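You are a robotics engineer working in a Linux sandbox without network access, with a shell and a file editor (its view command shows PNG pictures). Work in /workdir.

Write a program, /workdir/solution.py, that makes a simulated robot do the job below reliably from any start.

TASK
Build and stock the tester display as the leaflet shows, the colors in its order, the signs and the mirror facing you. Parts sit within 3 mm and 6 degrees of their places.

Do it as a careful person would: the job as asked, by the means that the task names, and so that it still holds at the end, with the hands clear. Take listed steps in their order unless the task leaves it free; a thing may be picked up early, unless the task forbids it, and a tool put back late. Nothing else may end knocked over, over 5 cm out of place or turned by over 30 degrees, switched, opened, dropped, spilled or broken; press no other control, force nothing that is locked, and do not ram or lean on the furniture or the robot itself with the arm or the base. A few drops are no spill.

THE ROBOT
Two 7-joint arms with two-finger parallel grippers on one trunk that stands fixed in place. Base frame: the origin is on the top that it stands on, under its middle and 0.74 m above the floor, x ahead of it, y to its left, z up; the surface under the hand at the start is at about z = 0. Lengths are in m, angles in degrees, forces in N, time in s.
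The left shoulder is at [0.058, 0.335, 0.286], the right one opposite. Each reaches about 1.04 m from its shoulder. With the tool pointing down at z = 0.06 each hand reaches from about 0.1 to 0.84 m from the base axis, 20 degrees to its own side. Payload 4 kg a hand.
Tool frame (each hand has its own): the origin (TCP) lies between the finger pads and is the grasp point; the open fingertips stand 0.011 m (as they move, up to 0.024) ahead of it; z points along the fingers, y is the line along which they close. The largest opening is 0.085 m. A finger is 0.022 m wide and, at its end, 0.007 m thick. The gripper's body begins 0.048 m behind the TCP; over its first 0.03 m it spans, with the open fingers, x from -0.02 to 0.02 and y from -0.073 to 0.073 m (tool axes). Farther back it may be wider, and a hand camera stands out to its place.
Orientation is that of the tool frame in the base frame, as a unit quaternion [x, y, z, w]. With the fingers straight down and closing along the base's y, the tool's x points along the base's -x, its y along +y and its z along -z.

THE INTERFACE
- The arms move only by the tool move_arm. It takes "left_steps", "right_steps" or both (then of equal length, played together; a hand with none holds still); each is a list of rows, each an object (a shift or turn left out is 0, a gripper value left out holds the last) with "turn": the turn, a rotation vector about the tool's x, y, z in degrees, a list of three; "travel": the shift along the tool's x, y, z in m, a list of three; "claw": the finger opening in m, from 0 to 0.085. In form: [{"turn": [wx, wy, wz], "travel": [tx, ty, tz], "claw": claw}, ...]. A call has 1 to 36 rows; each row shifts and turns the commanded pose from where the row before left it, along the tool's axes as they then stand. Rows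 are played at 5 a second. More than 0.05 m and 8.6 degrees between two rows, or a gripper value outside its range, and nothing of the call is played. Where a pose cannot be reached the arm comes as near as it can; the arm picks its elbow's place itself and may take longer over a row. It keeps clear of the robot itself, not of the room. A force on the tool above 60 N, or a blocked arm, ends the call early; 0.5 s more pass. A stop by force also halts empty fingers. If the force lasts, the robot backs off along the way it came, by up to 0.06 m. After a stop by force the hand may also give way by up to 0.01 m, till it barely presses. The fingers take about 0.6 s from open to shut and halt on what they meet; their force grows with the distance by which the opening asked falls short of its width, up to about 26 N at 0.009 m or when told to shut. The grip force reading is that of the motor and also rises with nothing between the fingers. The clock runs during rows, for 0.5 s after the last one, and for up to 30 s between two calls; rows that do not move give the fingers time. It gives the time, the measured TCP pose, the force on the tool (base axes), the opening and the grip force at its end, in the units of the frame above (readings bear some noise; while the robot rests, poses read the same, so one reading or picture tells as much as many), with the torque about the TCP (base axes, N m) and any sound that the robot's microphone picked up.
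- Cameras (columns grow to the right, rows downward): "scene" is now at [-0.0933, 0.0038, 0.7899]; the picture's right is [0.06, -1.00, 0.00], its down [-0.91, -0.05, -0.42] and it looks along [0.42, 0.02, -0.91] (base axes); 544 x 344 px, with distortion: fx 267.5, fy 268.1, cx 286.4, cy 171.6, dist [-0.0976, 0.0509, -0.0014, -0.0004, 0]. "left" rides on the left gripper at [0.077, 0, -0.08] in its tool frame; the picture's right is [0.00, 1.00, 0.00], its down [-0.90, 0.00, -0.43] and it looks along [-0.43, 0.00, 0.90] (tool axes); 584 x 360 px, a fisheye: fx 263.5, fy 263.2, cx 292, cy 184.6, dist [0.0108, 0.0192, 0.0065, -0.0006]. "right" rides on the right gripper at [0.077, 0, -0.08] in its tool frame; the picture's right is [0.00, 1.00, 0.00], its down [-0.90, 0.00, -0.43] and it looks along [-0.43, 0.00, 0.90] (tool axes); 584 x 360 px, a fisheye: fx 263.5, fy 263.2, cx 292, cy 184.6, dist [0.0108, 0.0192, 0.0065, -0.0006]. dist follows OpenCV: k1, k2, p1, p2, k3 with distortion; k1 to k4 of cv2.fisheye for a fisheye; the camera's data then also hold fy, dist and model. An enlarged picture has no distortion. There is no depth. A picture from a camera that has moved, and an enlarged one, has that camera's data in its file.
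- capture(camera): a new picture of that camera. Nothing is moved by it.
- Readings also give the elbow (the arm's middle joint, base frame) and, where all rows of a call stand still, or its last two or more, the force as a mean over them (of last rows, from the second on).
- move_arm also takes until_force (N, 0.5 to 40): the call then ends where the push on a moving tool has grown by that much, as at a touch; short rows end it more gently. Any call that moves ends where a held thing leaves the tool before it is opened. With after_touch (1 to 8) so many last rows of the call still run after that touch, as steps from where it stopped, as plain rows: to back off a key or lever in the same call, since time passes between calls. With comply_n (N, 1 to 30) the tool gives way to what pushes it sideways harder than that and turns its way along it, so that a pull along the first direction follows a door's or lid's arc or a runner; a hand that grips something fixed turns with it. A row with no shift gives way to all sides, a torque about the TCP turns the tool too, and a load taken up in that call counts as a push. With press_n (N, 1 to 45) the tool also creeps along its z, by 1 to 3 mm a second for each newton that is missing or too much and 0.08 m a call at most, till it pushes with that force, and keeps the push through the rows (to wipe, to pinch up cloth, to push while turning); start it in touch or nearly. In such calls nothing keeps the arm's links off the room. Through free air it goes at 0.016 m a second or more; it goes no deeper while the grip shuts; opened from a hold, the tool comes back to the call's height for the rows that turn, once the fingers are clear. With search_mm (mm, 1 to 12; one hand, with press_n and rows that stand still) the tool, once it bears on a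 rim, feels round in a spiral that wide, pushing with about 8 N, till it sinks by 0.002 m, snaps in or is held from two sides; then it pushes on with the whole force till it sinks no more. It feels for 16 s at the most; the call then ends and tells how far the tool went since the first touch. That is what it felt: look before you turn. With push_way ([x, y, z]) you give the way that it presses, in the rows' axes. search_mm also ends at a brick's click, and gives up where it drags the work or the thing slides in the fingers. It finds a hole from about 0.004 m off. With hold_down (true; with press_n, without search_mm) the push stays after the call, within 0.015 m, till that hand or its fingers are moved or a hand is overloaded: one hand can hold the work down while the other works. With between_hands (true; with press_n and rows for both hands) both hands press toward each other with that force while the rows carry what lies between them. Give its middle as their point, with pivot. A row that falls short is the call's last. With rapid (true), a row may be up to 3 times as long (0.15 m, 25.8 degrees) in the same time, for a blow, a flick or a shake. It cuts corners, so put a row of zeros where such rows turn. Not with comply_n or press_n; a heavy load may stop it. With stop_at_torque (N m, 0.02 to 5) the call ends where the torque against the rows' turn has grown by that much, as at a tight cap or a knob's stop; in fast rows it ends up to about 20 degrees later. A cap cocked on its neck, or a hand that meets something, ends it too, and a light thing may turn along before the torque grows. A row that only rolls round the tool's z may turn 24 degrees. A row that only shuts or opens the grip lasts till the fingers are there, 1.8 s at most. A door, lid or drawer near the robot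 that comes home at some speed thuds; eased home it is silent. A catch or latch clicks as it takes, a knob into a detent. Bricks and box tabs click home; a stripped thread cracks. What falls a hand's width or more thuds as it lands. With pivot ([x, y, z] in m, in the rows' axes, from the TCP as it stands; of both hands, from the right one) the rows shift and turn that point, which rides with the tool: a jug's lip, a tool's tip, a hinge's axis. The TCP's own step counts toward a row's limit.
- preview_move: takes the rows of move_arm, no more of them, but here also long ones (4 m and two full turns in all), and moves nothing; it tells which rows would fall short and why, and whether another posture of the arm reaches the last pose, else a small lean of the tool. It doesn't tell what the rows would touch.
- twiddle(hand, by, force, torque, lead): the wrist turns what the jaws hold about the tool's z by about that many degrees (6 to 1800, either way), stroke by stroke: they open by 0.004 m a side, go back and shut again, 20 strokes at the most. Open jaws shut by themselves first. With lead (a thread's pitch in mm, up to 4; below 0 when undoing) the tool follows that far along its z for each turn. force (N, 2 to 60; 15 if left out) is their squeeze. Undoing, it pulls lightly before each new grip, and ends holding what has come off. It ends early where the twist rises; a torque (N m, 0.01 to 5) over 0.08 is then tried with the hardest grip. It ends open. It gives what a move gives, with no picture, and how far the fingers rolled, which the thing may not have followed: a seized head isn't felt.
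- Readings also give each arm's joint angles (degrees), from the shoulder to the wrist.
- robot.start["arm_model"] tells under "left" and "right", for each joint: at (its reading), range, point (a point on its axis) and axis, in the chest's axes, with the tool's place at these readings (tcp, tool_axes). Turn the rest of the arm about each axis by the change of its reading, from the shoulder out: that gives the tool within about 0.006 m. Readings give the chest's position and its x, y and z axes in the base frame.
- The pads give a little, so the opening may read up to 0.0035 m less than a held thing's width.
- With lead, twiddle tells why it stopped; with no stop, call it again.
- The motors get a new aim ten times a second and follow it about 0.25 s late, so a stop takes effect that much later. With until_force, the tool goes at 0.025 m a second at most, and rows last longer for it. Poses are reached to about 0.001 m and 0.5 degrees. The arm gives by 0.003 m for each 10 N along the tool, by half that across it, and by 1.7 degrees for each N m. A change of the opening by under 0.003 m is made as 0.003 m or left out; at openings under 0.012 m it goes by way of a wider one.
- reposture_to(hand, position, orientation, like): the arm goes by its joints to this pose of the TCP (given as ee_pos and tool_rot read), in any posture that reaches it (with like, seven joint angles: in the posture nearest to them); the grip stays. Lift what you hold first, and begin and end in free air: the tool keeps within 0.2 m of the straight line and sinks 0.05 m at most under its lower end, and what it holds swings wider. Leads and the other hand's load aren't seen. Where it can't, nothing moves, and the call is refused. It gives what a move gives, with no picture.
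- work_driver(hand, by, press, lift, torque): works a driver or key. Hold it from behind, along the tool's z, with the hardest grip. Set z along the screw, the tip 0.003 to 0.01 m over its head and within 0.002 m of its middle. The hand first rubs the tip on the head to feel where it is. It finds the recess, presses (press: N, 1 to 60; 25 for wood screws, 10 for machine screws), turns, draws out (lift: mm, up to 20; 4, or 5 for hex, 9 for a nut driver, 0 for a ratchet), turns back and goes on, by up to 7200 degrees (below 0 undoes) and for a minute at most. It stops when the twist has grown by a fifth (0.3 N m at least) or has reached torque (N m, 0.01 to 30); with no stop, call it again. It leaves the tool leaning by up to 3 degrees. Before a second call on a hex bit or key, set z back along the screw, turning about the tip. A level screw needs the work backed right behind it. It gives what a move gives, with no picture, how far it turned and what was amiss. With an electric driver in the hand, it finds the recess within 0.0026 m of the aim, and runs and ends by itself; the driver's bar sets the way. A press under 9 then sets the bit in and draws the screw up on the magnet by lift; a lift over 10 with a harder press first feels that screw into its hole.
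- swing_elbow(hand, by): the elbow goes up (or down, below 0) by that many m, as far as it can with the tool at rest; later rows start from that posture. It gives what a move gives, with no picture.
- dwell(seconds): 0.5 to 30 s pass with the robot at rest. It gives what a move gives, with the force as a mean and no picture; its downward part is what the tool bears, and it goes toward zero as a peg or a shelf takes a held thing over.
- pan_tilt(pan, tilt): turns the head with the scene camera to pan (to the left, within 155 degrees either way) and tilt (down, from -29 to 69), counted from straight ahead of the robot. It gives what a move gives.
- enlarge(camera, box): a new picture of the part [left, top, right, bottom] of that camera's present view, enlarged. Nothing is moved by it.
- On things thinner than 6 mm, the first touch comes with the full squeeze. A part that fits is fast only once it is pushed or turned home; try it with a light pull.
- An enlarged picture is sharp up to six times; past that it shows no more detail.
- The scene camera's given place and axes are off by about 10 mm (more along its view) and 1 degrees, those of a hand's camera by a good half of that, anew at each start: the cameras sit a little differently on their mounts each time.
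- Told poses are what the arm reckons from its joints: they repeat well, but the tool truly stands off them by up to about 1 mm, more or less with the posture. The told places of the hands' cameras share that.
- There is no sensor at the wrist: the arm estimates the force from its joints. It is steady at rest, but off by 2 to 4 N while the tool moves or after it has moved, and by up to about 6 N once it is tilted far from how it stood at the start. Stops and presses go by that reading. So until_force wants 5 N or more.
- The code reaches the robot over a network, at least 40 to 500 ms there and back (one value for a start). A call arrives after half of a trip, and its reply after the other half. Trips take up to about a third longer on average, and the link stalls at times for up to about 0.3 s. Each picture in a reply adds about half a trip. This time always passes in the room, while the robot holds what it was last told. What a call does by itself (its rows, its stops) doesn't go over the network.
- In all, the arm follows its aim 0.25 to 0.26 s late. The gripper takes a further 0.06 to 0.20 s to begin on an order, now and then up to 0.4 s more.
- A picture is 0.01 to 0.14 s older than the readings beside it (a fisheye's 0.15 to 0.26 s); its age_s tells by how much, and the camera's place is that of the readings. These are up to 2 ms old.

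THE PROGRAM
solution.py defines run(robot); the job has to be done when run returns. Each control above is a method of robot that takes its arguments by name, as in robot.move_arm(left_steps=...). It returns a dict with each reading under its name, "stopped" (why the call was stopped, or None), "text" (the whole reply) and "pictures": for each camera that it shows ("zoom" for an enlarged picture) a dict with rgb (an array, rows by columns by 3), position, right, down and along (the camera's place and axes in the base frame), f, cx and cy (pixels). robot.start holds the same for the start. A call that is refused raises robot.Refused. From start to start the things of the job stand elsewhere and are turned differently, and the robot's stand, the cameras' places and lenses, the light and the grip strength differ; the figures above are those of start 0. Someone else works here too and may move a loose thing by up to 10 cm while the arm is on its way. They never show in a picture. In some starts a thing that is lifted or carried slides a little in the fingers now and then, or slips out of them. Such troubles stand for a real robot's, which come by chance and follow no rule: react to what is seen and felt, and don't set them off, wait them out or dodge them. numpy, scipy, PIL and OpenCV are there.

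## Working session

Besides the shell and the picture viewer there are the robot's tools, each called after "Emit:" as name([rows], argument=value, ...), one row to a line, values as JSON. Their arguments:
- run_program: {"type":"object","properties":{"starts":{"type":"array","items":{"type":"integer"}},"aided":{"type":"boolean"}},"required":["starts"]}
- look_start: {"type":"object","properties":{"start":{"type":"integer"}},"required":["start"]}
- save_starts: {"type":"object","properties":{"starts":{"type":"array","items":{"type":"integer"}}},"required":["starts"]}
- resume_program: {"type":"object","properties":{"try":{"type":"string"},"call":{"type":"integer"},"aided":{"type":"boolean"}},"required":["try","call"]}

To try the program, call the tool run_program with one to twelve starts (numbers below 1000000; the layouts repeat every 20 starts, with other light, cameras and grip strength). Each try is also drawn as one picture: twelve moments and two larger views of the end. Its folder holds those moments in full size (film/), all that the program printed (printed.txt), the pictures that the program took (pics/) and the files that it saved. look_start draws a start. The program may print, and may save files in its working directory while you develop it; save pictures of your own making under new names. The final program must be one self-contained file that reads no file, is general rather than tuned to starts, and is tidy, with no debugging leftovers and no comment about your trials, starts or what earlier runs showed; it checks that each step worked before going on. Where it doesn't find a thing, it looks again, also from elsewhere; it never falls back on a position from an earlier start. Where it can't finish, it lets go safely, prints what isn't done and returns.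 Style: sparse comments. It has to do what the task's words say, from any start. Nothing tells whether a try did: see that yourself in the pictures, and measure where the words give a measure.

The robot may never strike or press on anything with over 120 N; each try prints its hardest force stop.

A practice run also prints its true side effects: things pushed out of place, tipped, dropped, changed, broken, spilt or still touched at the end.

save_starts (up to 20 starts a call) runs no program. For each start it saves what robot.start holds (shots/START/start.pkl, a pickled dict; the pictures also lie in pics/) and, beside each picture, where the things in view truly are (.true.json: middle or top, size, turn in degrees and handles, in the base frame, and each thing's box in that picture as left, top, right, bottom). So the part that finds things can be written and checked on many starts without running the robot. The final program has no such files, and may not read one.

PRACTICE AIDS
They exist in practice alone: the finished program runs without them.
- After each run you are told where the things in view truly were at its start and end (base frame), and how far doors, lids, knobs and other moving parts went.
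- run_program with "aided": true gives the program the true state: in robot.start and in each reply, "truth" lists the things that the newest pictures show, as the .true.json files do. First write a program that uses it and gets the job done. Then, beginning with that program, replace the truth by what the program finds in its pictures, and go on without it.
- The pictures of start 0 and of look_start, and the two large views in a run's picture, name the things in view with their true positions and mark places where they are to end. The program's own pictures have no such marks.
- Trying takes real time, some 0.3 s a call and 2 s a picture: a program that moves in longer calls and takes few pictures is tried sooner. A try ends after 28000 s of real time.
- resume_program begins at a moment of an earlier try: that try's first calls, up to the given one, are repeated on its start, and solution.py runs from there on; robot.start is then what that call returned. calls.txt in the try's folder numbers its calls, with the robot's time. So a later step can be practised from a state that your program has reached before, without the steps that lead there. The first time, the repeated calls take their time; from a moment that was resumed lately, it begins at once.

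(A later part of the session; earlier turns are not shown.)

```bash
cd /workdir && cat src/d_job.py
```

```text
# ---------------------------------------------------------------- the job

CRUISE, CEILING = 0.27, 0.41
APPROACH = 75 * MM
HOVER = 16 * MM
MARGIN = 14 * MM
TOUCH, BUMP, PUSH, KNOCK = 6.0, 9.0, 12.0, 18.0   # N


def viewpoint(hand, target, distance, yaw, tip):
    """A hand's pose from which target lies ahead of the fingers in its picture."""
    pose = turn(Z, yaw) @ turn(Y, tip + 180)
    sight = pose[:3, :3] @ np.array([-np.sin(14 * DEG), 0, np.cos(14 * DEG)])
    return frame(target - distance * sight - carry(pose, hand.mount[:3, 3])) @ pose


def raised(pose, height):
    return shift(z=max(0.0, height - pose[2, 3])) @ pose


def cheapest_first(options, *costs):
    """The options of finite cost in the order of their summed costs, worked out only as needed."""
    queue = [(0, index, 0, option) for index, option in enumerate(options)]
    while queue:
        total, index, done, option = heapq.heappop(queue)
        if done == len(costs):
            yield option
        elif (total := total + costs[done](*option)) < np.inf:
            heapq.heappush(queue, (total, index, done + 1, option))


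class Job:
    def __init__(self, robot):
        self.link = Link(robot)
        self.scene = Camera(self.link, 'scene')
        self.hands = {name: Hand(self.link, name) for name in ('left', 'right')}
        self.parts = kit()
        self.plinth = Plinth('plinth', 0, 0, 0)
        self.trays = []

    def things(self, *without):
        """All that has a known place, as shapes with their poses."""
        return [(part.shape, part.pose) for part in (self.plinth, *self.parts)
                if part.pose is not None and part not in without]

    @property
    def built(self):
        return [self.plinth] + [part for part in self.parts if part.fitted]

    def move_built(self, move):
        for part in self.built:
            part.pose = move @ part.pose

    # ---- getting about

    def room(self, tool, opening, things, load=None, floor=0.0):
        """The least gap between a hand, with its load, and the things."""
        fingers = gripper(round(opening / MM))
        gap = carry(tool, np.vstack([fingers.hull, WRIST.hull]))[:, 2].min() - floor
        for shape, pose in things:
            if gap < 0:
                break
            points = carry(inv(tool) @ pose, shape.skin)
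            points = points[np.hypot(points[:, 0], points[:, 1]) < 0.2]
            gap = min(gap, fingers.gap_to(points), WRIST.gap_to(points))
            if load:
                gap = min(gap, load[0].gap_to(carry(inv(load[1]), points)))
        return gap

    def near_leaflet(self, tool):
        if self.plinth.pose is None or tool[2, 3] > CRUISE + 0.02:
            return False
        return carry(inv(self.plinth.pose), wrist_of(tool))[0] > 0.24

    def way(self, hand, start, goal, part=None, hold=None):
        """Up, across and down: as low as the things allow, and wide of the robot's body."""
        things, load, low = self.things(part), None, CRUISE
        opening = hand.opening if part else 0.085
        if part:
            load = part.shape, hold
            low = 0.05 + max(pose[2, 3] - carry(pose @ hold, part.shape.hull)[:, 2].min()
                             for pose in (start, goal))

        @functools.cache
        def across(height, ahead):
            first, *middle, last = hand.across(raised(start, height), raised(goal, height))
            return [first, *(shift(max(0, ahead - pose[0, 3])) @ pose for pose in middle), last]

        def blocked(*route):
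            clear = all((pose[2, 3] >= CRUISE or hand.posture(pose)[3] < JOINT_LIMITS[3] - 2)
                        and self.room(pose, opening, things, load) > MARGIN
                        for pose in trace(across(*route), 0.02, 10))
            return 0 if clear else np.inf

        def squeeze(*route):
            return sum(max(0, MARGIN - self.room(pose, opening, BODY, load, -np.inf))
                       for pose in trace([start, *across(*route), goal], 0.02, 10))

        routes = cheapest_first(itertools.product(np.arange(low, CEILING, 0.015), (0, 0.16, 0.21, 0.26)),
                                lambda height, ahead: height / 2 + ahead / 20, blocked, squeeze)
        return [*across(*next(routes, (CEILING, 0))), goal]

    def travel(self, hand, goal, claw=None):
        path = self.way(hand, hand.pose, goal, hand.held, hand.hold)
        direct = hand.reaches(*path)
        if not direct or (hand.awry and not hand.held):
            note('  reposture', hand.name, hand.reading('joint angles'), show(goal))
            height = max(path[0][2, 3], CRUISE) + 0.04
            hand.move(raised(hand.pose, height))
            if not hand.reposture(raised(goal, height)) and not direct:
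                hand.reposture(raised(self.rest_pose(hand), height))
            path = self.way(hand, hand.pose, goal, hand.held, hand.hold)
        if hand.held:
            hand.go(*path[:-1])
            hand.go(goal, until_force=KNOCK)
        else:
            hand.go(*path, claw=claw)

    def rest_pose(self, hand):
        return shift(0.36, 0.45 * hand.side, 0.32) @ turn(Z, 60 * hand.side) @ turn(Y, 180)

    def park(self, hand):
        if np.linalg.norm(hand.pose[:3, 3] - self.rest_pose(hand)[:3, 3]) > 0.02:
            self.travel(hand, self.rest_pose(hand))

    def clear_for(self, hand):
        for other in self.hands.values():
            if other is not hand:
                self.park(other)

    def tour(self, hand, target, distance, sides):
        """Takes the hand's camera to each (yaw, tip) side of a target that it can reach."""
        for yaw, tip in sides:
            view = viewpoint(hand, target, distance, yaw * hand.side, tip)
            cramped = self.room(view, hand.opening, self.things() + BODY) < MARGIN
            if cramped or self.near_leaflet(view) or hand.strain(view) == np.inf:
                continue
            try:
                self.clear_for(hand)
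                self.travel(hand, view)
            except Trouble:
                continue
            yield hand

    # ---- first looks

    def sight_slots(self, camera, near, span):
        """A picture of the plinth, its pose as that picture shows it, and the share of edges met."""
        picture = camera.look(carry(near, Plinth.shape.hull), span)
        ray = unit(near[:3, 3] - picture.pose[:3, 3])
        for farther in (0, 12, -12, 24, -24, 36, -36, 48, -48):
            poses = spun(frame(farther * MM * ray) @ near, range(-6, 7))
            pose, _ = sweep(picture, Plinth.slots, poses, patch(span + 0.014, 2 * MM), 2 * MM)
            pose, share = settle(picture, [Plinth.slots], pose, spread(10, 10, 10, 2, 2, 2),
                                 reaches=(12, 8, 5, 3, 2))
            if share > 0.9:
                break
        return picture, pose, share

    def find_plinth(self):
        """The bare plinth as the scene camera sees it, or failing that a hand's camera."""
        tours = (self.tour(hand, 0.3 * X, 0.5, [(0, 10)]) for hand in self.hands.values())
        for camera in itertools.chain([self.scene] * 2, *tours):
            picture = camera.capture()
            near, _ = sweep(picture, Plinth.shape, spun(shift(0.35), range(-45, 46, 3)),
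                            patch(0.35, 6 * MM), 6 * MM,
                            allowed=on_colour(picture, Plinth.mask, Plinth.marks))
            picture, pose, share = self.sight_slots(camera, near, 0.03)
            note('plinth', camera.name, share, show(near), show(pose))
            if share > 0.7:
                return shift(*near[:2, 3]) @ turn(Z, heading(pose))
        raise Trouble('the plinth was not found')

    def plinth_views(self, hand):
        """Pictures of the plinth from several sides, each with the plinth's pose in the camera."""
        span = 0.07
        for camera in self.tour(hand, self.plinth.pose[:3, 3], 0.37,
                                ((0, 15), (0, -15), (80, -15), (40, 15), (80, 5), (0, 0), (-30, 0))):
            picture, pose, share = self.sight_slots(camera, self.plinth.pose, span)
            note(hand.name, 'view', share)
            if share > 0.8:
                self.plinth.pose, span = shift(*pose[:2, 3]) @ turn(Z, heading(pose)), 0.025
                yield picture, inv(picture.pose) @ pose

    def calibrate(self, hand):
        """Finds how the hand's camera sits on its mount, and with that the plinth's true place."""
        views = list(itertools.islice(self.plinth_views(hand), 4))
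        if len(views) < 3:
            raise Trouble(f'the {hand.name} camera could not make out the plinth')
        sigma = np.r_[spread(8, 8, 8, 1, 1, 1), spread(30, 30, 0.3, 0.05, 0.05, 5)]
        hull = Plinth.shape.hull

        def posed(picture, x):
            return inv(picture.told @ nudge(x[:6])) @ self.plinth.pose @ nudge(x[6:])

        def misses(x):
            return np.concatenate([(carry(posed(picture, x), hull) - carry(seen, hull)).ravel() / MM
                                   for picture, seen in views] + [x / sigma])

        first = least_squares(misses, np.zeros(12), x_scale=sigma).x
        terms = [(picture, Plinth.slots,
                  lambda x, p=picture, i=12 + 6 * n: nudge(x[i:i + 6]) @ posed(p, first + x[:12]), ())
                 for n, (picture, _) in enumerate(views)]
        arm_error = np.tile(spread(0.25, 0.25, 0.25, 0.03, 0.03, 0.03), len(views))
        x, share = fit(terms, np.r_[sigma, arm_error], (6, 3, 2))
        x = first + x[:12]
        note(hand.name, share, show(nudge(x[:6])), show(level(self.plinth.pose @ nudge(x[6:]))))
        if share < 0.8:
            raise Trouble(f'the views of the {hand.name} camera do not agree')
        hand.correction = nudge(x[:6])
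        self.plinth.pose = level(self.plinth.pose @ nudge(x[6:]))

    def calibrate_scene(self):
        picture, pose, share = self.sight_slots(self.scene, self.plinth.pose, 0.07)
        if share > 0.7:
            self.scene.correction = inv(picture.told) @ self.plinth.pose @ inv(pose) @ picture.pose
        note('scene', share, show(self.scene.correction))

    def leaflet_views(self):
        for y in (0.22, 0.0, 0.44, -0.22):
            region = corners((0.15, y - 0.25, 0), (0.35, y + 0.25, 0.15))
            yield self.scene.look(carry(self.plinth.pose, region), 0)
        for y in (0.2, 0.35, 0.0, -0.2):
            hand = self.hands['left' if y >= 0 else 'right']
            middle = carry(self.plinth.pose, (0.27, y, 0.1))
            for camera in self.tour(hand, middle, 0.42, [(0, -25)]):
                yield camera.look(middle + corners((-0.06, -0.2, -0.1), (0.06, 0.2, 0.1)), 0)

    def read_order(self):
        hues = next(filter(None, map(read_leaflet, self.leaflet_views())), None)
        if hues is None:
            raise Trouble('the leaflet could not be read')
        rounds = sorted((p for p in self.parts if isinstance(p, Round)),
                        key=lambda p: (-p.seat[0, 3], -p.seat[1, 3]))
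        for part, hue in zip(rounds, hues):
            part.paint(hue, [h for other, h in zip(rounds, hues) if type(other) is type(part)])
        note('hues', np.round(hues))

    def views(self, close):
        """Pictures of the table, each with the middle of what it shows."""
        x, y = self.plinth.pose[:2, 3]
        for around in () if close else ((x, y + 0.28), (x, y - 0.29), (0.1, -0.1)):
            region = np.vstack([corners((-0.18, -0.2, 0), (0.18, 0.2, 0.06)), (0.12, 0, 0.22)])
            yield self.scene.look(carry(shift(*around), region), 0), around
        for around in ((0.12, -0.1), (x, y - 0.29), (0.12, 0.15), (x, y + 0.28)):
            hand = self.hands['left' if around[1] > y else 'right']
            for camera in self.tour(hand, np.r_[around, 0], 0.45, [(0, 25 if around[0] < 0.25 else 5)]):
                yield camera.look(carry(shift(*around), corners((-0.2, -0.2, 0), (0.2, 0.2, 0))), 0), around

    def survey(self, wanted, close=False):
        """Looks over the table till the wanted parts are found; close: with the hands' cameras only."""
        self.clear_for(None)
        header = self.parts[-1]
        loose = sorted((p for p in self.parts if not p.fitted), key=lambda p: p is not header)
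        shares = {}
        for picture, around in self.views(close):
            for part in loose:
                if shares.get(part, 0) > 0.7 or (part.mask is None and header.pose is None):
                    continue
                centre, span = (around, 0.2) if part.mask else (carry(header.pose, part.holder), 0.03)
                known = self.things(part, *(p for p in loose if p not in shares))
                pose, share = spot(picture, part, centre, span, known)
                if share > shares.get(part, 0.55 if part.pose is None or part in wanted else 0.8):
                    part.pose, shares[part] = pose, share
                    note('  found', part.name, round(share, 2), show(pose))
            if all(part in shares for part in wanted):
                return True
        return False

    def place_trays(self):
        """Works out where the trays are from what stands in their holders."""
        sides, header = [p.pose for p in self.parts if isinstance(p, Side)], self.parts[-1].pose
        if all(pose is not None for pose in (*sides, header)):
            self.trays = [(PANEL_TRAY, between(*sides, 0.5)), (TESTER_TRAY, header)]

    def seek(self, part, around):
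        """Looks closely round a place for a part that may lie anyhow. Tells whether it is there."""
        size, middle = np.ptp(part.shape.hull, axis=0), np.r_[around, part.middle[2]]
        hands = sorted(self.hands.values(), key=lambda hand: -hand.side * around[1])
        for hand in hands:
            hand.claw(0.085)
        sides = ((0, 0), (70, -15), (0, 25), (0, -20), (-40, 10), (40, 20), (90, 15))
        tours = (self.tour(hand, middle, 0.3 + 0.4 * np.linalg.norm(size), sides) for hand in hands)
        half = np.r_[[size[:2].max() / 2 + 0.08] * 2, size[2] / 2]
        region = middle + corners(-half, half)
        pictures = [camera.look(region) for camera in itertools.islice(itertools.chain(*tours), 3)]
        if not pictures:
            return False
        others = self.things(part)
        for index, (shape, pose) in enumerate(self.trays):
            move, share = settle_together(pictures, [(shape, pose, others)], pose,
                                          spread(3, 3, 0.3, 0.05, 0.05, 1), (10, 6, 3, 2))
            note('  tray', round(share, 2), show(inv(pose) @ move @ pose))
            if share > 0.4:
                self.trays[index] = shape, move @ pose
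        places = patch(0.11, 4 * MM) + middle
        pose, share = spot_fallen(pictures, part, places, self.seat_of(part), others, self.trays)
        note('  sought', round(share, 2), carry(pose, part.middle) / MM, 'lean', round(lean(pose), 1), pose[:3, 2])
        if share > 0.55:
            part.pose = pose
        return share > 0.55

    def glimpses(self, part):
< truncated lines 306-401 >
...play through."""
        for hand, pose, grip, goal in itertools.islice(self.choices(part, part.pose, goals), 6):
            tool, end = pose @ grip.pose, goal @ grip.pose
            near, lifted = tool @ shift(z=-APPROACH), shift(z=part.sunk + 0.02) @ tool
            hover = shift(z=part.depth + HOVER) @ end
            note('  grip', hand.name, 'yaw', round(heading(tool) % 360 - 180), round(heading(hover) % 360 - 180), 'lean', round(180 - lean(tool)), round(180 - lean(end)), 'w', grip.width, carry(inv(tool) @ pose, part.middle) / MM, hand.posture(tool).round(), hand.posture(end).round())
            self.clear_for(hand)
            with contextlib.suppress(Trouble):
                self.travel(hand, raised(near, CRUISE), claw=grip.opening)
                if hand.awry:
                    hand.reposture(hand.pose)
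                if hand.reaches(near, tool, *self.way(hand, lifted, hover, part, inv(grip.pose)), end):
                    part.pose = pose
                    return hand, grip, goal
            note('TROUBLE in choose')
            part.barred.append(wrist_of(tool))
        if not any(self.choices(part, part.pose, goals)):
            part.barred.clear()
        raise Trouble(f'the {part.name} is out of reach')

    def bare_spot(self):
        """The freest place behind the plinth, where a part can be taken anew."""
        self.clear_for(None)
        spots = [self.plinth.pose @ shift(0.16, y) for y in np.arange(-0.12, 0.13, 0.03)]
        picture = self.scene.look([spot[:3, 3] for spot in spots], 0.06)

        def clutter(spot):
            at = picture.pixels(carry(spot, patch(0.04, 2 * MM)))
            return picture.sample(picture.cue(bright), at).std()
        return min(spots, key=clutter)

    def check_on(self, hand, part, span):
        """Looks at a waiting part again and makes sure that it is still about there."""
        picture = hand.look(carry(part.pose, part.shape.hull), span + 3 * MM)
        shapes, others, sigma = part.showing, self.things(part), spread(2, 2, 0.7, *part.wobble)
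        turns = (0,) if isinstance(part, Round) else range(-4, 5)
        if toppled(part.pose):
            shapes, others, sigma = part.shapes, others + self.trays, spread(2, 2, 1, 1, 1, 3)
        pose, _ = sweep(picture, shapes[0], spun(part.pose, turns), patch(span, MM), MM, others, crop=True)
        pose, share = settle(picture, shapes, pose, sigma, others, reaches=(8, 4, 3, 2))
        note('  look', 0, round(share, 2), show(pose))
        if share < 0.45:
            raise Trouble(f'the {part.name} is not where it was')
        part.pose = pose

    def pick(self, hand, part, grip):
        def short_by(distance):
            return part.pose @ grip.pose @ shift(z=-distance)

        part.barred.append(wrist_of(short_by(0)))
        self.check_on(hand, part, 15 * MM)
        if hand.pose[2, 3] > short_by(APPROACH)[2, 3] + 0.03:
            hand.go(short_by(APPROACH), until_force=BUMP)
            self.check_on(hand, part, 8 * MM)
        hand.go(short_by(0.03), until_force=BUMP)
        self.check_on(hand, part, 4 * MM)
        hand.go(short_by(0), pace=5 * MM, until_force=BUMP)
        hand.claw(0)
        note('  width', hand.opening / MM, hand.reading('joint angles'))
        if not -3.5 * MM < hand.opening - grip.width < 3 * MM:
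            hand.claw(grip.opening)
            raise Trouble(f'the fingers missed the {part.name}')
        part.barred.pop()
        hand.held, hand.hold, hand.span = part, inv(hand.pose) @ part.pose, grip.width
        part.home, part.pose = part.pose, None
        hand.go(shift(z=part.sunk + 0.02) @ hand.pose, pace=8 * MM)
        self.gauge(hand)

    def gauge(self, hand):
        """Measures how the part lies in the fingers, where it may have slid."""
        part = hand.held
        pictures = [hand.look(carry(hand.pose @ hand.hold, points), 8 * MM)
                    for points in (part.shape.hull, *part.details)]
        tool = hand.tool_at(pictures[0])
        pose, share = in_fingers(pictures, part, tool, hand.hold, hand.span)
        note('  hold', round(share, 2), show(inv(tool) @ pose @ inv(hand.hold)))
        if share < 0.3:
            raise Trouble(f'the {part.name} cannot be made out in the fingers')
        hand.hold = inv(tool) @ pose

    def sight(self, hand, part):
        """Measures what carries the part, from over its seat."""
        carriers, seat = self.carriers(part), self.seat_of(part)
        pictures = [hand.look(carry(seat @ shift(z=part.depth), points))
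                    for points in (corners((-0.07, -0.11, 0), (0.07, 0.11, 0)), *part.details)]
        load = [(part.shape, hand.tool_at(pictures[0]) @ hand.hold)] if hand.held else []
        members = [(shape, p.pose, self.things(p) + load)
                   for p in (carriers if len(carriers) == 1 else self.built)
                   for shape in (*p.landmarks(pictures[0].pose[:3, 3]), *part.guides)]

        def fitted(start, reaches):
            moved = [(shape, start @ pose, rest) for shape, pose, rest in members]
            move, share = settle_together(pictures, moved, seat, spread(2, 2, 0.7, 0.2, 0.2, 0.4), reaches)
            return move @ start, share

        tries = [fitted(np.eye(4), reaches) for reaches in ((10, 6, 3, 2), (30, 18, 10, 6, 3, 2))]
        tries += [fitted(frame(offset), (6, 3, 2)) for offset in patch(2.5 * MM, 2.5 * MM)]
        move, share = best_of(tries)
        note('  sight', round(share, 2), show(inv(seat) @ move @ seat))
        if share < 0.4:
            raise Trouble(f'the place for the {part.name} is not where it was')
        self.move_built(move)

    def line_up(self, hand, goal):
        """Brings the part's feet over the goal as closely as the aim's steps allow."""
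        part = hand.held
        steps = np.array(list(itertools.product(*[range(-n, n + 1) for n in (3, 3, 2, 2, 2, 1)])))
        turns = Rotation.from_rotvec(steps[:, 3:] * AIM_STEP[3:]).as_matrix()
        for attempt in range(6):
            tool = hand.pose
            held = tool @ hand.hold
            feet = (carry(held, part.feet) - tool[:3, 3]) @ turns.transpose(0, 2, 1)
            feet = carry(inv(goal), feet + (tool[:3, 3] + steps[:, :3] * MM)[:, None]) - part.feet
            miss = np.abs(feet[..., :2]).max((1, 2))
            slant = np.linalg.norm(np.cross(turns @ held[:3, 2], goal[:3, 2]), axis=1)
            cost = miss + 0.6 * slant * part.depth + 0.1 * np.abs(feet[..., 2]).max(1)
            cost += 0.02 * MM * np.count_nonzero(steps, axis=1)
            best = cost.argmin()
            note('  line', show(inv(goal) @ held), steps[best], round(miss[best] / MM, 2))
            now = len(steps) // 2
            if best == now or cost[now] < part.play * (0.6 + 0.08 * attempt):
                break
            hand.step(steps[best])

    def ease_in(self, hand, seat):
        """Lowers the part under a force limit, feeling for the opening if it meets the rim.
        Tells whether it went home."""
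        depth = hand.held.depth

        def height():
            return (inv(seat) @ hand.pose @ hand.hold)[2, 3]

        for limit in (TOUCH, PUSH):
            if height() > depth / 5:
                hand.move(shift(z=-height() - depth / 3 - MM) @ hand.pose, pace=MM, until_force=limit)
                note('  down', limit, show(inv(seat) @ hand.pose @ hand.hold), hand.reading('contact_force'))
            if height() > 1.15 * depth:
                return False
        if height() > depth / 2:
            hand.play([{}] * 5, press_n=8, search_mm=3, push_way=(-hand.pose[2, :3]).tolist())
            note('  search', show(inv(seat) @ hand.pose @ hand.hold))
        return -depth / 3 < height() < depth / 2

    def let_go(self, hand):
        part = hand.held
        part.pose, hand.held = hand.pose @ hand.hold, None
        hand.claw(hand.span + 8 * MM)
        hand.move(hand.pose @ shift(z=-0.05), pace=0.01)

    def set_down(self, hand, place):
        """Puts the held part on a place other than its seat."""
        part = hand.held
        above = shift(z=part.sunk + 8 * MM) @ place
        self.travel(hand, shift(z=HOVER) @ above @ inv(hand.hold))
        self.gauge(hand)
        hand.go(above @ inv(hand.hold), pace=5 * MM, until_force=BUMP)
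        if not toppled(place):
            self.line_up(hand, above)
        hand.move(shift(z=-part.sunk - 14 * MM) @ hand.pose, pace=MM, until_force=TOUCH)
        note('  set down', show(inv(place) @ hand.pose @ hand.hold))
        self.let_go(hand)

    def insert(self, hand, part):
        def hover():
            return self.seat_of(part) @ shift(*part.aside, part.depth + HOVER) @ inv(hand.hold)

        self.travel(hand, hover())
        for _ in range(4):
            self.gauge(hand)
            self.sight(hand, part)
            seat = self.seat_of(part)
            above = seat @ shift(z=part.depth + part.headroom)
            path = [pose @ inv(hand.hold) for pose in (seat @ shift(z=part.depth + HOVER), above)]
            if not hand.move(*path, pace=5 * MM, until_force=TOUCH):
                self.line_up(hand, above)
                if self.ease_in(hand, seat):
                    return self.let_go(hand)
            hand.move(raised(hand.pose, hover()[2, 3]), hover(), pace=4 * MM, until_force=KNOCK)
        raise Trouble(f'the {part.name} would not go in')

    def in_place(self, part, pose):
        off = inv(self.seat_of(part)) @ pose
        return not toppled(off) and np.abs(carry(off, part.middle) - part.middle).max() < 3 * MM

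    def round_about(self, hand, part):
        return self.tour(hand, carry(part.pose, part.middle), 0.36, ((0, -15), (60, -15), (80, 0), (0, 0)))

    def sits(self, hand, part):
        """Looks whether a part that was let go sits in its place."""
        seat, sigma = self.seat_of(part), spread(1, 1, 1.5, 1, 1, part.wobble[2])
        picture = hand.look(carry(seat, part.shape.hull), 6 * MM)
        starts = list(itertools.product((seat, part.pose), ((8, 4, 2), (24, 12, 6, 3, 2))))
        starts += [(frame(offset) @ seat, (6, 3, 2)) for offset in patch(1.5 * MM, 1.5 * MM)]
        starts += [(shift(z=share * part.depth) @ seat, (12, 6, 3, 2)) for share in (0.5, 1)]
        fits = [settle(picture, part.shapes, start, sigma, self.things(part), reaches)
                for start, reaches in starts]
        pose, share = best_of([found for found in fits if self.in_place(part, found[0])] or [(seat, 0.0)])
        note('  seated', round(share, 2), show(inv(seat) @ pose), round(max(s for _, s in fits), 2))
        if share < max(0.4, best_of(fits)[1] - 0.15):
            return False
        part.pose = pose
        return True

    def inspect(self, hand, part):
        """In doubt, measures the display anew, as it may have been nudged, and looks from other sides."""
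        tour = self.round_about(hand, part)
        part.fitted = self.sits(hand, part)
        for camera in () if part.fitted else itertools.islice(itertools.chain([hand], tour), 4):
            with contextlib.suppress(Trouble):
                self.sight(camera, part)
            part.fitted = self.sits(camera, part)
            if part.fitted:
                break
        if not part.fitted:
            raise Trouble(f'the {part.name} does not sit right')

    # ---- the whole job

    def prepare(self):
        for hand in self.hands.values():
            x, y, _ = hand.pose[:3, 3]
            hand.move(frame((min(x, 0.4), y, 0.32), hand.pose[:3, :3]))
        for hand in self.hands.values():
            hand.reposture(self.rest_pose(hand))
        self.clear_for(None)
        self.plinth.pose = self.find_plinth()
        for hand in self.hands.values():
            self.clear_for(hand)
            self.calibrate(hand)
        self.clear_for(None)
        self.calibrate_scene()
        self.read_order()
        self.survey(self.parts)
        self.place_trays()

    def needs_new_grip(self, part):
        if toppled(part.pose) and part.stands_free:
            return True
        movable = part.stands_free or (toppled(part.pose) and part.lying)
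        return movable and not any(self.choices(part, part.pose, [self.seat_of(part)]))

    def move_aside(self, part):
        """Stands a part on the bare table, or lays it there so that it can be stood up next."""
        spot = self.bare_spot()
        places = spun(spot, range(0, 360, 30)) if part.stands_free else [self.seat_of(part)]
        if not any(self.choices(part, part.pose, places)):
            ways = [spot @ part.resting(pose) for way in part.lying for pose in spun(way, range(0, 360, 45))]
            places = [pose for pose in ways if any(self.choices(part, pose, places))]
        hand, grip, place = self.choose(part, places)
        self.pick(hand, part, grip)
        self.set_down(hand, place)

    def install(self, part):
        if self.in_place(part, part.pose):   # it slipped into its seat
            part.pose = self.seat_of(part)
            part.fitted = any(self.sits(hand, part) for hand in self.round_about(self.hands[part.hand], part))
            if part.fitted:
                return
        for _ in range(2):
            if self.needs_new_grip(part):
                self.move_aside(part)
        hand, grip, _ = self.choose(part, [self.seat_of(part)])
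        self.pick(hand, part, grip)
        self.insert(hand, part)
        self.inspect(hand, part)

    def free_hands(self):
        """Puts back what is still held."""
        for hand in self.hands.values():
            if hand.held:
                try:
                    self.set_down(hand, hand.held.home)
                except Trouble:
                    if hand.held:
                        hand.move(shift(z=-0.3) @ hand.pose, pace=4 * MM, until_force=TOUCH)
                        self.let_go(hand)

    def persist(self, part):
        """Installs a part, looking round anew after each setback."""
        for attempt in range(5):
            try:
                if attempt or part.pose is None:
                    self.find_again(part, attempt)
                return self.install(part)
            except Trouble as trouble:
                note('TROUBLE', trouble)
                print(f'Setback: {trouble}.')
                self.free_hands()

    def build(self):
        """Installs all in order; what had to be left gets another go before the header is in the way."""
        *rest, header = self.parts
        for part in (*rest, *rest, header):
            if not part.fitted and all(p is self.plinth or p.fitted for p in self.carriers(part)):
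                self.persist(part)
        self.clear_for(None)

    def run(self):
        try:
            self.prepare()
            self.build()
        except Trouble as trouble:
            print(f'Stopped: {trouble}.')
        missing = [part.name for part in self.parts if not part.fitted]
        print(f'Not done: {", ".join(missing)}.' if missing else 'The display is complete.')


def run(robot):
    Job(robot).run()
```

```bash
cd /workdir && sed -n 300,405p src/d_job.py
```

```text
        note('  sought', round(share, 2), carry(pose, part.middle) / MM, 'lean', round(lean(pose), 1), pose[:3, 2])
        if share > 0.55:
            part.pose = pose
        return share > 0.55

    def glimpses(self, part):
        """Places all over the table where something like the part lies."""
        for aside in (-0.3, 0, 0.3):
            self.clear_for(None)
            places = patch(0.24, 4 * MM) + (0.3, self.plinth.pose[1, 3] + aside, 0)
            pose, share = spot_fallen([self.scene.look(places, 0.02)], part, places,
                                      self.seat_of(part), self.things(part), self.trays)
            note('  glimpse', round(share, 2), carry(pose, part.middle) / MM)
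            if share > 0.55:
                yield carry(pose, part.middle)[:2]

    def find_again(self, part, attempt):
        self.clear_for(None)
        self.follow_display()
        last = part.fell_at if part.pose is None else carry(part.pose, part.middle)[:2]
        disturbed = attempt > 1 or part.home is not None
        found = ((disturbed and last is not None and self.seek(part, last))
                 or self.survey([part], close=attempt % 2 == 0)
                 or any(self.seek(part, around) for around in self.glimpses(part)))
        if not found and part.pose is None:
            raise Trouble(f'the {part.name} was not found')

    def follow_display(self):
        """Finds the display again, should it have been pushed away."""
        hull = Plinth.shape.hull
        picture = self.scene.look(carry(self.plinth.pose, hull), 0.11)
        pose, score = sweep(picture, Plinth.shape, spun(self.plinth.pose, range(-30, 31, 2)),
                            patch(0.11, 3 * MM), 3 * MM)
        note('  display', round(score, 2), show(inv(self.plinth.pose) @ pose))
        if score > 0.4 and np.abs(carry(pose, hull) - carry(self.plinth.pose, hull)).max() > 15 * MM:
            self.move_built(pose @ inv(self.plinth.pose))
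            members = [(part.shape, part.pose, self.things(part)) for part in self.built]
            move, _ = settle_together([picture], members, pose, spread(6, 6, 0.3, 0.05, 0.05, 2),
                                      (20, 12, 6, 3))
            self.move_built(move)
            note('  display moved', _, show(self.plinth.pose))

    # ---- handling

    def seat_of(self, part):
        """Where the part belongs, going by the things that carry it."""
        carriers = self.carriers(part)
        if len(carriers) == 1:
            return carriers[0].pose @ inv(carriers[0].seat) @ part.seat
        left, right = (carry(side.pose @ inv(side.seat), (part.seat[0, 3], side.seat[1, 3], part.seat[2, 3]))
                       for side in carriers)
        across = unit(left - right)
        back = unit(np.cross(across, Z))
        return frame((left + right) / 2, np.c_[back, across, np.cross(back, across)])

    def carriers(self, part):
        return [p for p in (self.plinth, *self.parts) if p.name in part.stands_on]

    def choices(self, part, start, goals):
        """Hands and grips with room and reach both at the start and at a goal, the best first."""
        things = self.things(part) + BODY + (self.trays if toppled(start) or part.home is not None else [])
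        ground = grounded(carry(start, [part.middle]), self.things(part))[0, 2]
        floor = np.clip(carry(start, part.shape.hull)[:, 2].min(), 0, ground)
        if toppled(start) and part.pinches:
            starts, grips = [start], part.rescue_grips(start)
        else:
            starts, grips = [start @ turn(Z, spin) for spin in part.spins], part.grips()
        poses, origins = [*starts, *goals], range(len(starts))

        @functools.cache
        def strain(hand, grip, at):
            tool = poses[at] @ grip.pose
            if self.near_leaflet(tool):
                return np.inf
            return max(hand.strain(tool), hand.strain(raised(tool, CRUISE)))

        @functools.cache
        def tightness(grip, at):
            tool = poses[at] @ grip.pose
            if at in origins:
                stages = (0, grip.width), (0, grip.opening), (APPROACH, grip.opening)
                wanted, gap = 7, min(self.room(tool @ shift(z=-back), opening, things, floor=floor)
                                     for back, opening in stages)
            else:
                wanted, gap = 4, self.room(tool, grip.width + 8 * MM, things)
            return max(0, wanted - gap / MM) if gap > MM else np.inf

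        def twist(grip, a, b):
            return angle_gap(heading(poses[a] @ grip.pose), heading(poses[b] @ grip.pose)) / 200

        for grip, hand, a, b in cheapest_first(
                itertools.product(grips, self.hands.values(), origins, range(len(starts), len(poses))),
                lambda grip, hand, a, b: grip.awkward + 4 * (hand.name != part.hand),
                lambda grip, hand, a, b: strain(hand, grip, a),
                lambda grip, hand, a, b: strain(hand, grip, b) + twist(grip, a, b),
                lambda grip, hand, a, b: tightness(grip, a),
                lambda grip, hand, a, b: tightness(grip, b)):
            if all(np.linalg.norm(wrist_of(poses[a] @ grip.pose) - point) > 0.04 for point in part.barred):
                yield hand, poses[a], grip, poses[b]

    def choose(self, part, goals):
        """Brings a hand over the part, for the best grip that the arm can play through."""
        for hand, pose, grip, goal in itertools.islice(self.choices(part, part.pose, goals), 6):
            tool, end = pose @ grip.pose, goal @ grip.pose
            near, lifted = tool @ shift(z=-APPROACH), shift(z=part.sunk + 0.02) @ tool
            hover = shift(z=part.depth + HOVER) @ end
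```

```bash
cd /workdir && cat src/c_look.py && cat tmp/y1.py
```

```text
# ---------------------------------------------------------------- finding things

def spread(*values):
    """Three lengths in mm and three angles in degrees."""
    return np.array(values) * np.r_[[MM] * 3, [DEG] * 3]


def settle_together(pictures, members, pivot, sigma, reaches):
    """The move that lays (shape, pose, what may hide it) members on their edges, and the share
    of these that were met. sigma is how far they may be off, in the axes of pivot."""
    def posed(picture, pose):
        to_camera, local = inv(picture.pose) @ pivot, inv(pivot) @ pose
        return lambda x: to_camera @ nudge(x) @ local
    x, share = fit([(picture, shape, posed(picture, pose), blockers)
                    for picture in pictures for shape, pose, blockers in members], sigma, reaches)
    return pivot @ nudge(x) @ inv(pivot), share


def settle(picture, shapes, pose, sigma, blockers=(), reaches=(12, 6, 3, 2)):
    """Refines one thing's pose."""
    move, share = settle_together([picture], [(shape, pose, blockers) for shape in shapes],
                                  frame(pose[:3, 3]), sigma, reaches)
    return move @ pose, share


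def best_of(fits):
    """Of (pose, share) pairs the first one, unless another is clearly better."""
    best = max(fits, key=lambda found: found[1])
    return fits[0] if fits[0][1] > best[1] - 0.02 else best


def on_colour(picture, rule, marks, taken=(), least=0.75):
    """A test for sweep: the marks lie on the right colour, and off the things already known."""
    def allowed(pose, offsets):
        good = np.ones(len(offsets), bool)
        if rule is not None:
            at = picture.pixels(carry(pose, marks) + offsets[:, None])
            good = (picture.sample(picture.cue(rule), at, 0) * picture.inside(at)).mean(1) > least
        for shape, place in taken:
            low, high = shape.hull.min(0), shape.hull.max(0)
            local = carry(inv(place), carry(pose, marks.mean(0)) + offsets)
            good &= ~((local > low - 4 * MM) & (local < high + 4 * MM)).all(1)
        return good
    return allowed


def spot(picture, part, around, span, known):
    """Where in the picture the part stands upright, and how well it fits there."""
    shape = part.shape.above(part.sunk)
    marks = part.marks if part.mask else shape.hull.mean(0)[None]
    pose, score = sweep(picture, shape, spun(shift(*around[:2], TRAY_FLOOR), part.headings),
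                        patch(span, 2.5 * MM), 2.5 * MM, (), on_colour(picture, part.mask, marks, known))
    if score < 0.25:
        return pose, 0.0
    turning = 3 if len(part.headings) > 1 else 0.01
    return settle(picture, part.showing, pose, spread(4, 4, 1, 0.2, 0.2, turning), known, (4, 3, 2))


def grounded(points, things):
    """The points, each set on whatever is highest at its place."""
    heights = np.full(len(points), TRAY_FLOOR)
    for shape, pose in things:
        local = carry(inv(pose), points)[:, :2]
        for low, high in () if toppled(pose) else shape.boxes:
            over = ((local > low[:2]) & (local < high[:2])).all(1)
            heights[over] = np.maximum(heights[over], pose[2, 3] + high[2])
    return np.c_[points[:, :2], heights]


def spot_fallen(pictures, part, places, seat, known, trays):
    """The pose of a part that lies anyhow at one of the places or by its seat, and the share
    of its edges met."""
    def fitted(pose, pictures, reaches, tilt=10):
        members = [(shape, pose, known + trays) for shape in part.shapes]
        move, share = settle_together(pictures, members, frame(carry(pose, part.middle)),
                                      spread(10, 10, 15, tilt, tilt, 10), reaches)
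        return move @ pose, share

    def merit(found):
        pose, share = found
        taken = any(np.linalg.norm(carry(pose, part.middle) - twin) < 15 * MM for twin in twins)
        if taken or carry(pose, part.shape.hull)[:, 2].min() > HIGHEST_LEDGE:
            return -np.inf
        return (share - 0.4) * sum(len(picture.outline(shape, inv(picture.pose) @ pose, known + trays)[0])
                                   for picture in pictures for shape in part.shapes)

    twins = [carry(pose, part.middle) for shape, pose in known if np.array_equal(shape.hull, part.shape.hull)]
    starts = [pose for pose in (part.pose, part.home, seat) if pose is not None]
    offsets = np.vstack([grounded(places, known), patch(0.04, 4 * MM) + seat[:3, 3] + part.depth / 2 * Z])
    others = [(shape, pose) for shape, pose in known if shape is not Plinth.shape]
    for picture in pictures[:2] if part.mask else ():
        allowed = on_colour(picture, part.mask, part.marks, others, 0.45)
        rough = [sweep(picture, part.shape, poses, offsets, 4 * MM, allowed=allowed, grain=10)
                 for poses in part.tumbles()]
        starts += [fitted(pose, [picture], (24, 12, 6))[0]
                   for pose, _ in heapq.nlargest(16, rough, key=lambda found: found[1])]
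    best = max((fitted(pose, pictures, (18, 10, 5, 3, 2)) for pose in starts), key=merit)
    for way, leeway in ((np.eye(4), 0.15), *((way, 0.04) for way in part.lying)):
        centred = best[0] @ frame(part.middle) @ inv(way)
        if lean(centred) < 20:   # from above, a slight lean is hard to tell from none
            even = fitted(level(centred) @ way @ frame(-part.middle), pictures, (10, 5, 3, 2), tilt=0.1)
            note('  even', round(even[1], 2), 'against', round(best[1], 2), round(lean(centred), 1))
            best = even if even[1] > best[1] - leeway else best
    return best if merit(best) > 0 else (best[0], 0.0)


def in_fingers(pictures, part, tool, hold, span):
    """The pose of a held part, which may have slid or swung, and the share of its edges met."""
    def fitted(pose):
        def off_the_pads(shape):
            x, y, z = carry(inv(tool) @ pose, shape.edges[:, :3]).T
            return shape.only((np.abs(x) > 15 * MM) | (np.abs(y) < span / 2 - 2 * MM)
                              | (z > fingertip(span) + 5 * MM))
        move, share = settle_together(pictures, [(off_the_pads(shape), pose, ()) for shape in part.shapes],
                                      tool, spread(*part.slack), (12, 6, 3, 2))
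        return move @ pose, share

    return best_of([fitted(shift(z=-slide * MM) @ tool @ turn(Y, swing) @ hold)
                    for slide, swing in itertools.product(part.slides, part.swings)])


def read_leaflet(picture):
    """The hues of the testers and of the pots, each from left to right, in the view from above."""
    _, s, v = np.moveaxis(hsv(cv2.GaussianBlur(picture.rgb, (0, 0), 0.7)), -1, 0)
    paper = cv2.dilate(cv2.blur(v, (5, 5)), np.ones((41, 41)))
    ink = np.uint8((s > 0.25) | (v < 0.6 * paper))
    ink = cv2.morphologyEx(ink, cv2.MORPH_CLOSE, np.ones((3, 3)))
    board = np.float32([(80, 130), (-80, 130), (-80, -130), (80, -130)])
    spots = [circle(4, STEP_X, y, 8) for y in TESTER_WELLS]
    spots += [circle(15, -STEP_X, y, 8) for y in POT_WELLS]
    blanks = np.array([(x, y) for x in (-47, -11, 11, 47) for y in (-90, -30, 30, 90)]
                      + [(-STEP_X, y) for y in POT_WELLS])
    for contour in cv2.findContours(ink, cv2.RETR_LIST, cv2.CHAIN_APPROX_SIMPLE)[0]:
        if cv2.contourArea(contour) < 1500:
            continue
        outline = cv2.convexHull(contour)
        quad = np.float32(cv2.approxPolyDP(outline, 0.03 * cv2.arcLength(outline, True), True))[:, 0]
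        if len(quad) != 4:
            continue
        if cv2.contourArea(quad, True) > 0:
            quad = quad[::-1]
        for first in range(4):
            turned = np.roll(quad, -first, 0)
            mapping = cv2.getPerspectiveTransform(board, turned)

            def colours(points, mapping=mapping):
                at = cv2.perspectiveTransform(np.float32(points)[None], mapping)[0]
                return np.stack([picture.sample(picture.rgb[..., k], at) for k in range(3)], -1)
            dots = hsv(np.array([np.median(colours(points), 0) for points in spots])[None])[0]
            white = hsv(colours(blanks)[None])[0, :, 1] < 0.2
            if dots[:, 1].min() > 0.35 and white.mean() > 0.85:
                return dots[:, 0].tolist()
    return None


import sys,glob,json,cv2,numpy as np,os
sys.path.insert(0,'/workdir/tmp')
from lib import *
run,a,b=sys.argv[1],int(sys.argv[2]),int(sys.argv[3])
ims=[];ids=[]
for f in sorted(glob.glob(f'runs/{run}/pics/*_zoom.png')):
    n=int(os.path.basename(f).split('_')[0])
    if a<=n<=b:
        j=json.load(open(f[:-4]+'.json'))
        print(n,np.round(j['position'],3),np.round(j['along'],2), j.get('time'))
        ims.append(cv2.imread(f)[:,:,::-1]);ids.append(n)
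sheet(ims,6,'tmp/y1.png',260,ids)
```

View /workdir/runs/044_start11008/film.png

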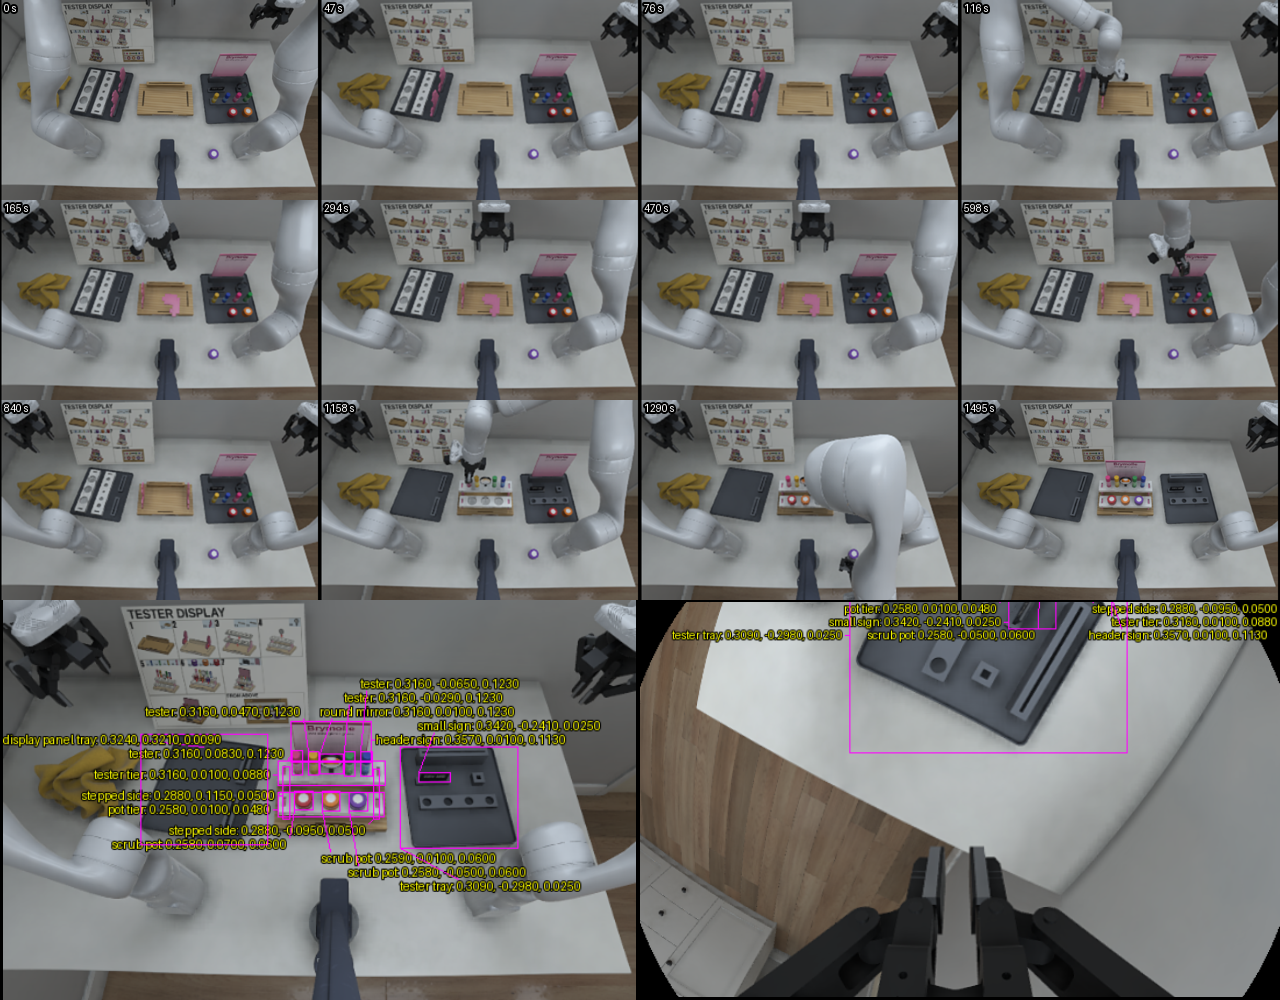

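```bash
cd /workdir && cat runs/044_start11008/calls.txt | cut -c1-150 | awk 'NR>=95 && NR<=330' | grep -v "enlarge\|capture" | head -150; ls runs/044_start11008/pics | head -5
```

```text
95 170.3 s move_arm
97 200.6 s preview_move
98 201.7 s move_arm
99 206.8 s reposture_to
100 209.8 s move_arm
103 242.2 s move_arm
104 243.4 s move_arm
105 243.6 s preview_move
106 248.2 s move_arm
108 248.5 s preview_move
109 249.7 s move_arm
110 254.4 s move_arm
112 254.7 s preview_move
113 255.9 s move_arm
114 260.8 s reposture_to
115 263.8 s move_arm
117 294.0 s preview_move
118 298.7 s move_arm
121 331.3 s move_arm
122 332.5 s move_arm
123 332.6 s preview_move
124 333.9 s move_arm
125 337.1 s reposture_to
126 340.2 s move_arm
128 340.5 s preview_move
129 345.1 s move_arm
131 345.4 s preview_move
132 349.9 s move_arm
134 380.2 s preview_move
135 384.8 s move_arm
136 386.0 s move_arm
139 418.5 s move_arm
140 419.7 s move_arm
141 419.9 s preview_move
142 424.4 s move_arm
144 424.7 s preview_move
145 425.9 s move_arm
146 430.7 s move_arm
148 430.9 s preview_move
149 432.1 s move_arm
150 436.9 s reposture_to
151 439.9 s move_arm
153 470.2 s preview_move
154 474.8 s move_arm
156 505.0 s preview_move
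157 506.2 s move_arm
158 510.7 s reposture_to
159 513.8 s move_arm
160 514.0 s preview_move
162 521.3 s move_arm
164 524.3 s move_arm
166 526.7 s move_arm
167 528.3 s move_arm
168 530.1 s move_arm
171 531.6 s preview_move
172 536.2 s move_arm
173 538.8 s move_arm
178 542.5 s move_arm
179 544.3 s move_arm
184 547.8 s move_arm
185 549.6 s move_arm
190 553.2 s move_arm
191 555.0 s move_arm
196 558.5 s move_arm
197 560.3 s move_arm
198 560.9 s preview_move
199 565.7 s move_arm
200 566.9 s move_arm
201 570.6 s move_arm
204 573.6 s move_arm
205 574.6 s move_arm
206 579.7 s move_arm
207 581.1 s move_arm
208 583.1 s move_arm
209 583.2 s preview_move
210 586.8 s move_arm
212 589.2 s move_arm
213 590.4 s move_arm
214 590.5 s preview_move
215 593.5 s move_arm
217 593.8 s preview_move
218 598.4 s move_arm
220 598.7 s preview_move
221 601.7 s move_arm
223 602.5 s preview_move
224 605.5 s move_arm
225 605.8 s preview_move
227 606.2 s preview_move
228 609.2 s move_arm
230 611.5 s move_arm
231 612.6 s move_arm
232 612.8 s preview_move
233 615.8 s move_arm
235 616.1 s preview_move
236 620.7 s move_arm
238 621.0 s preview_move
239 624.0 s move_arm
241 624.8 s preview_move
242 627.8 s move_arm
243 628.0 s preview_move
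244 632.5 s move_arm
245 632.9 s preview_move
247 633.3 s preview_move
248 637.9 s move_arm
250 640.1 s move_arm
251 641.3 s move_arm
252 641.4 s preview_move
253 644.4 s move_arm
255 644.7 s preview_move
256 649.3 s move_arm
258 649.6 s preview_move
259 652.7 s move_arm
261 653.5 s preview_move
262 656.5 s move_arm
264 658.8 s move_arm
265 660.0 s move_arm
266 660.2 s preview_move
267 663.2 s move_arm
269 663.5 s preview_move
270 668.0 s move_arm
272 668.4 s preview_move
273 671.4 s move_arm
275 672.1 s preview_move
276 675.1 s move_arm
277 675.5 s preview_move
279 678.7 s preview_move
280 681.7 s move_arm
282 712.1 s preview_move
283 716.9 s move_arm
284 717.1 s preview_move
286 724.5 s move_arm
288 727.5 s move_arm
290 730.1 s move_arm
291 731.7 s move_arm
292 733.7 s move_arm
294 734.1 s preview_move
295 738.5 s move_arm
296 740.6 s move_arm
298 742.7 s move_arm
299 748.7 s move_arm
300 750.1 s move_arm
301 752.3 s move_arm
302 757.5 s preview_move
303 762.9 s move_arm
304 763.0 s preview_move
305 769.9 s move_arm
306 777.7 s reposture_to
307 778.2 s preview_move
309 787.2 s move_arm
310 788.4 s move_arm
000_left.json
000_left.png
000_right.json
000_right.png
000_scene.json
```

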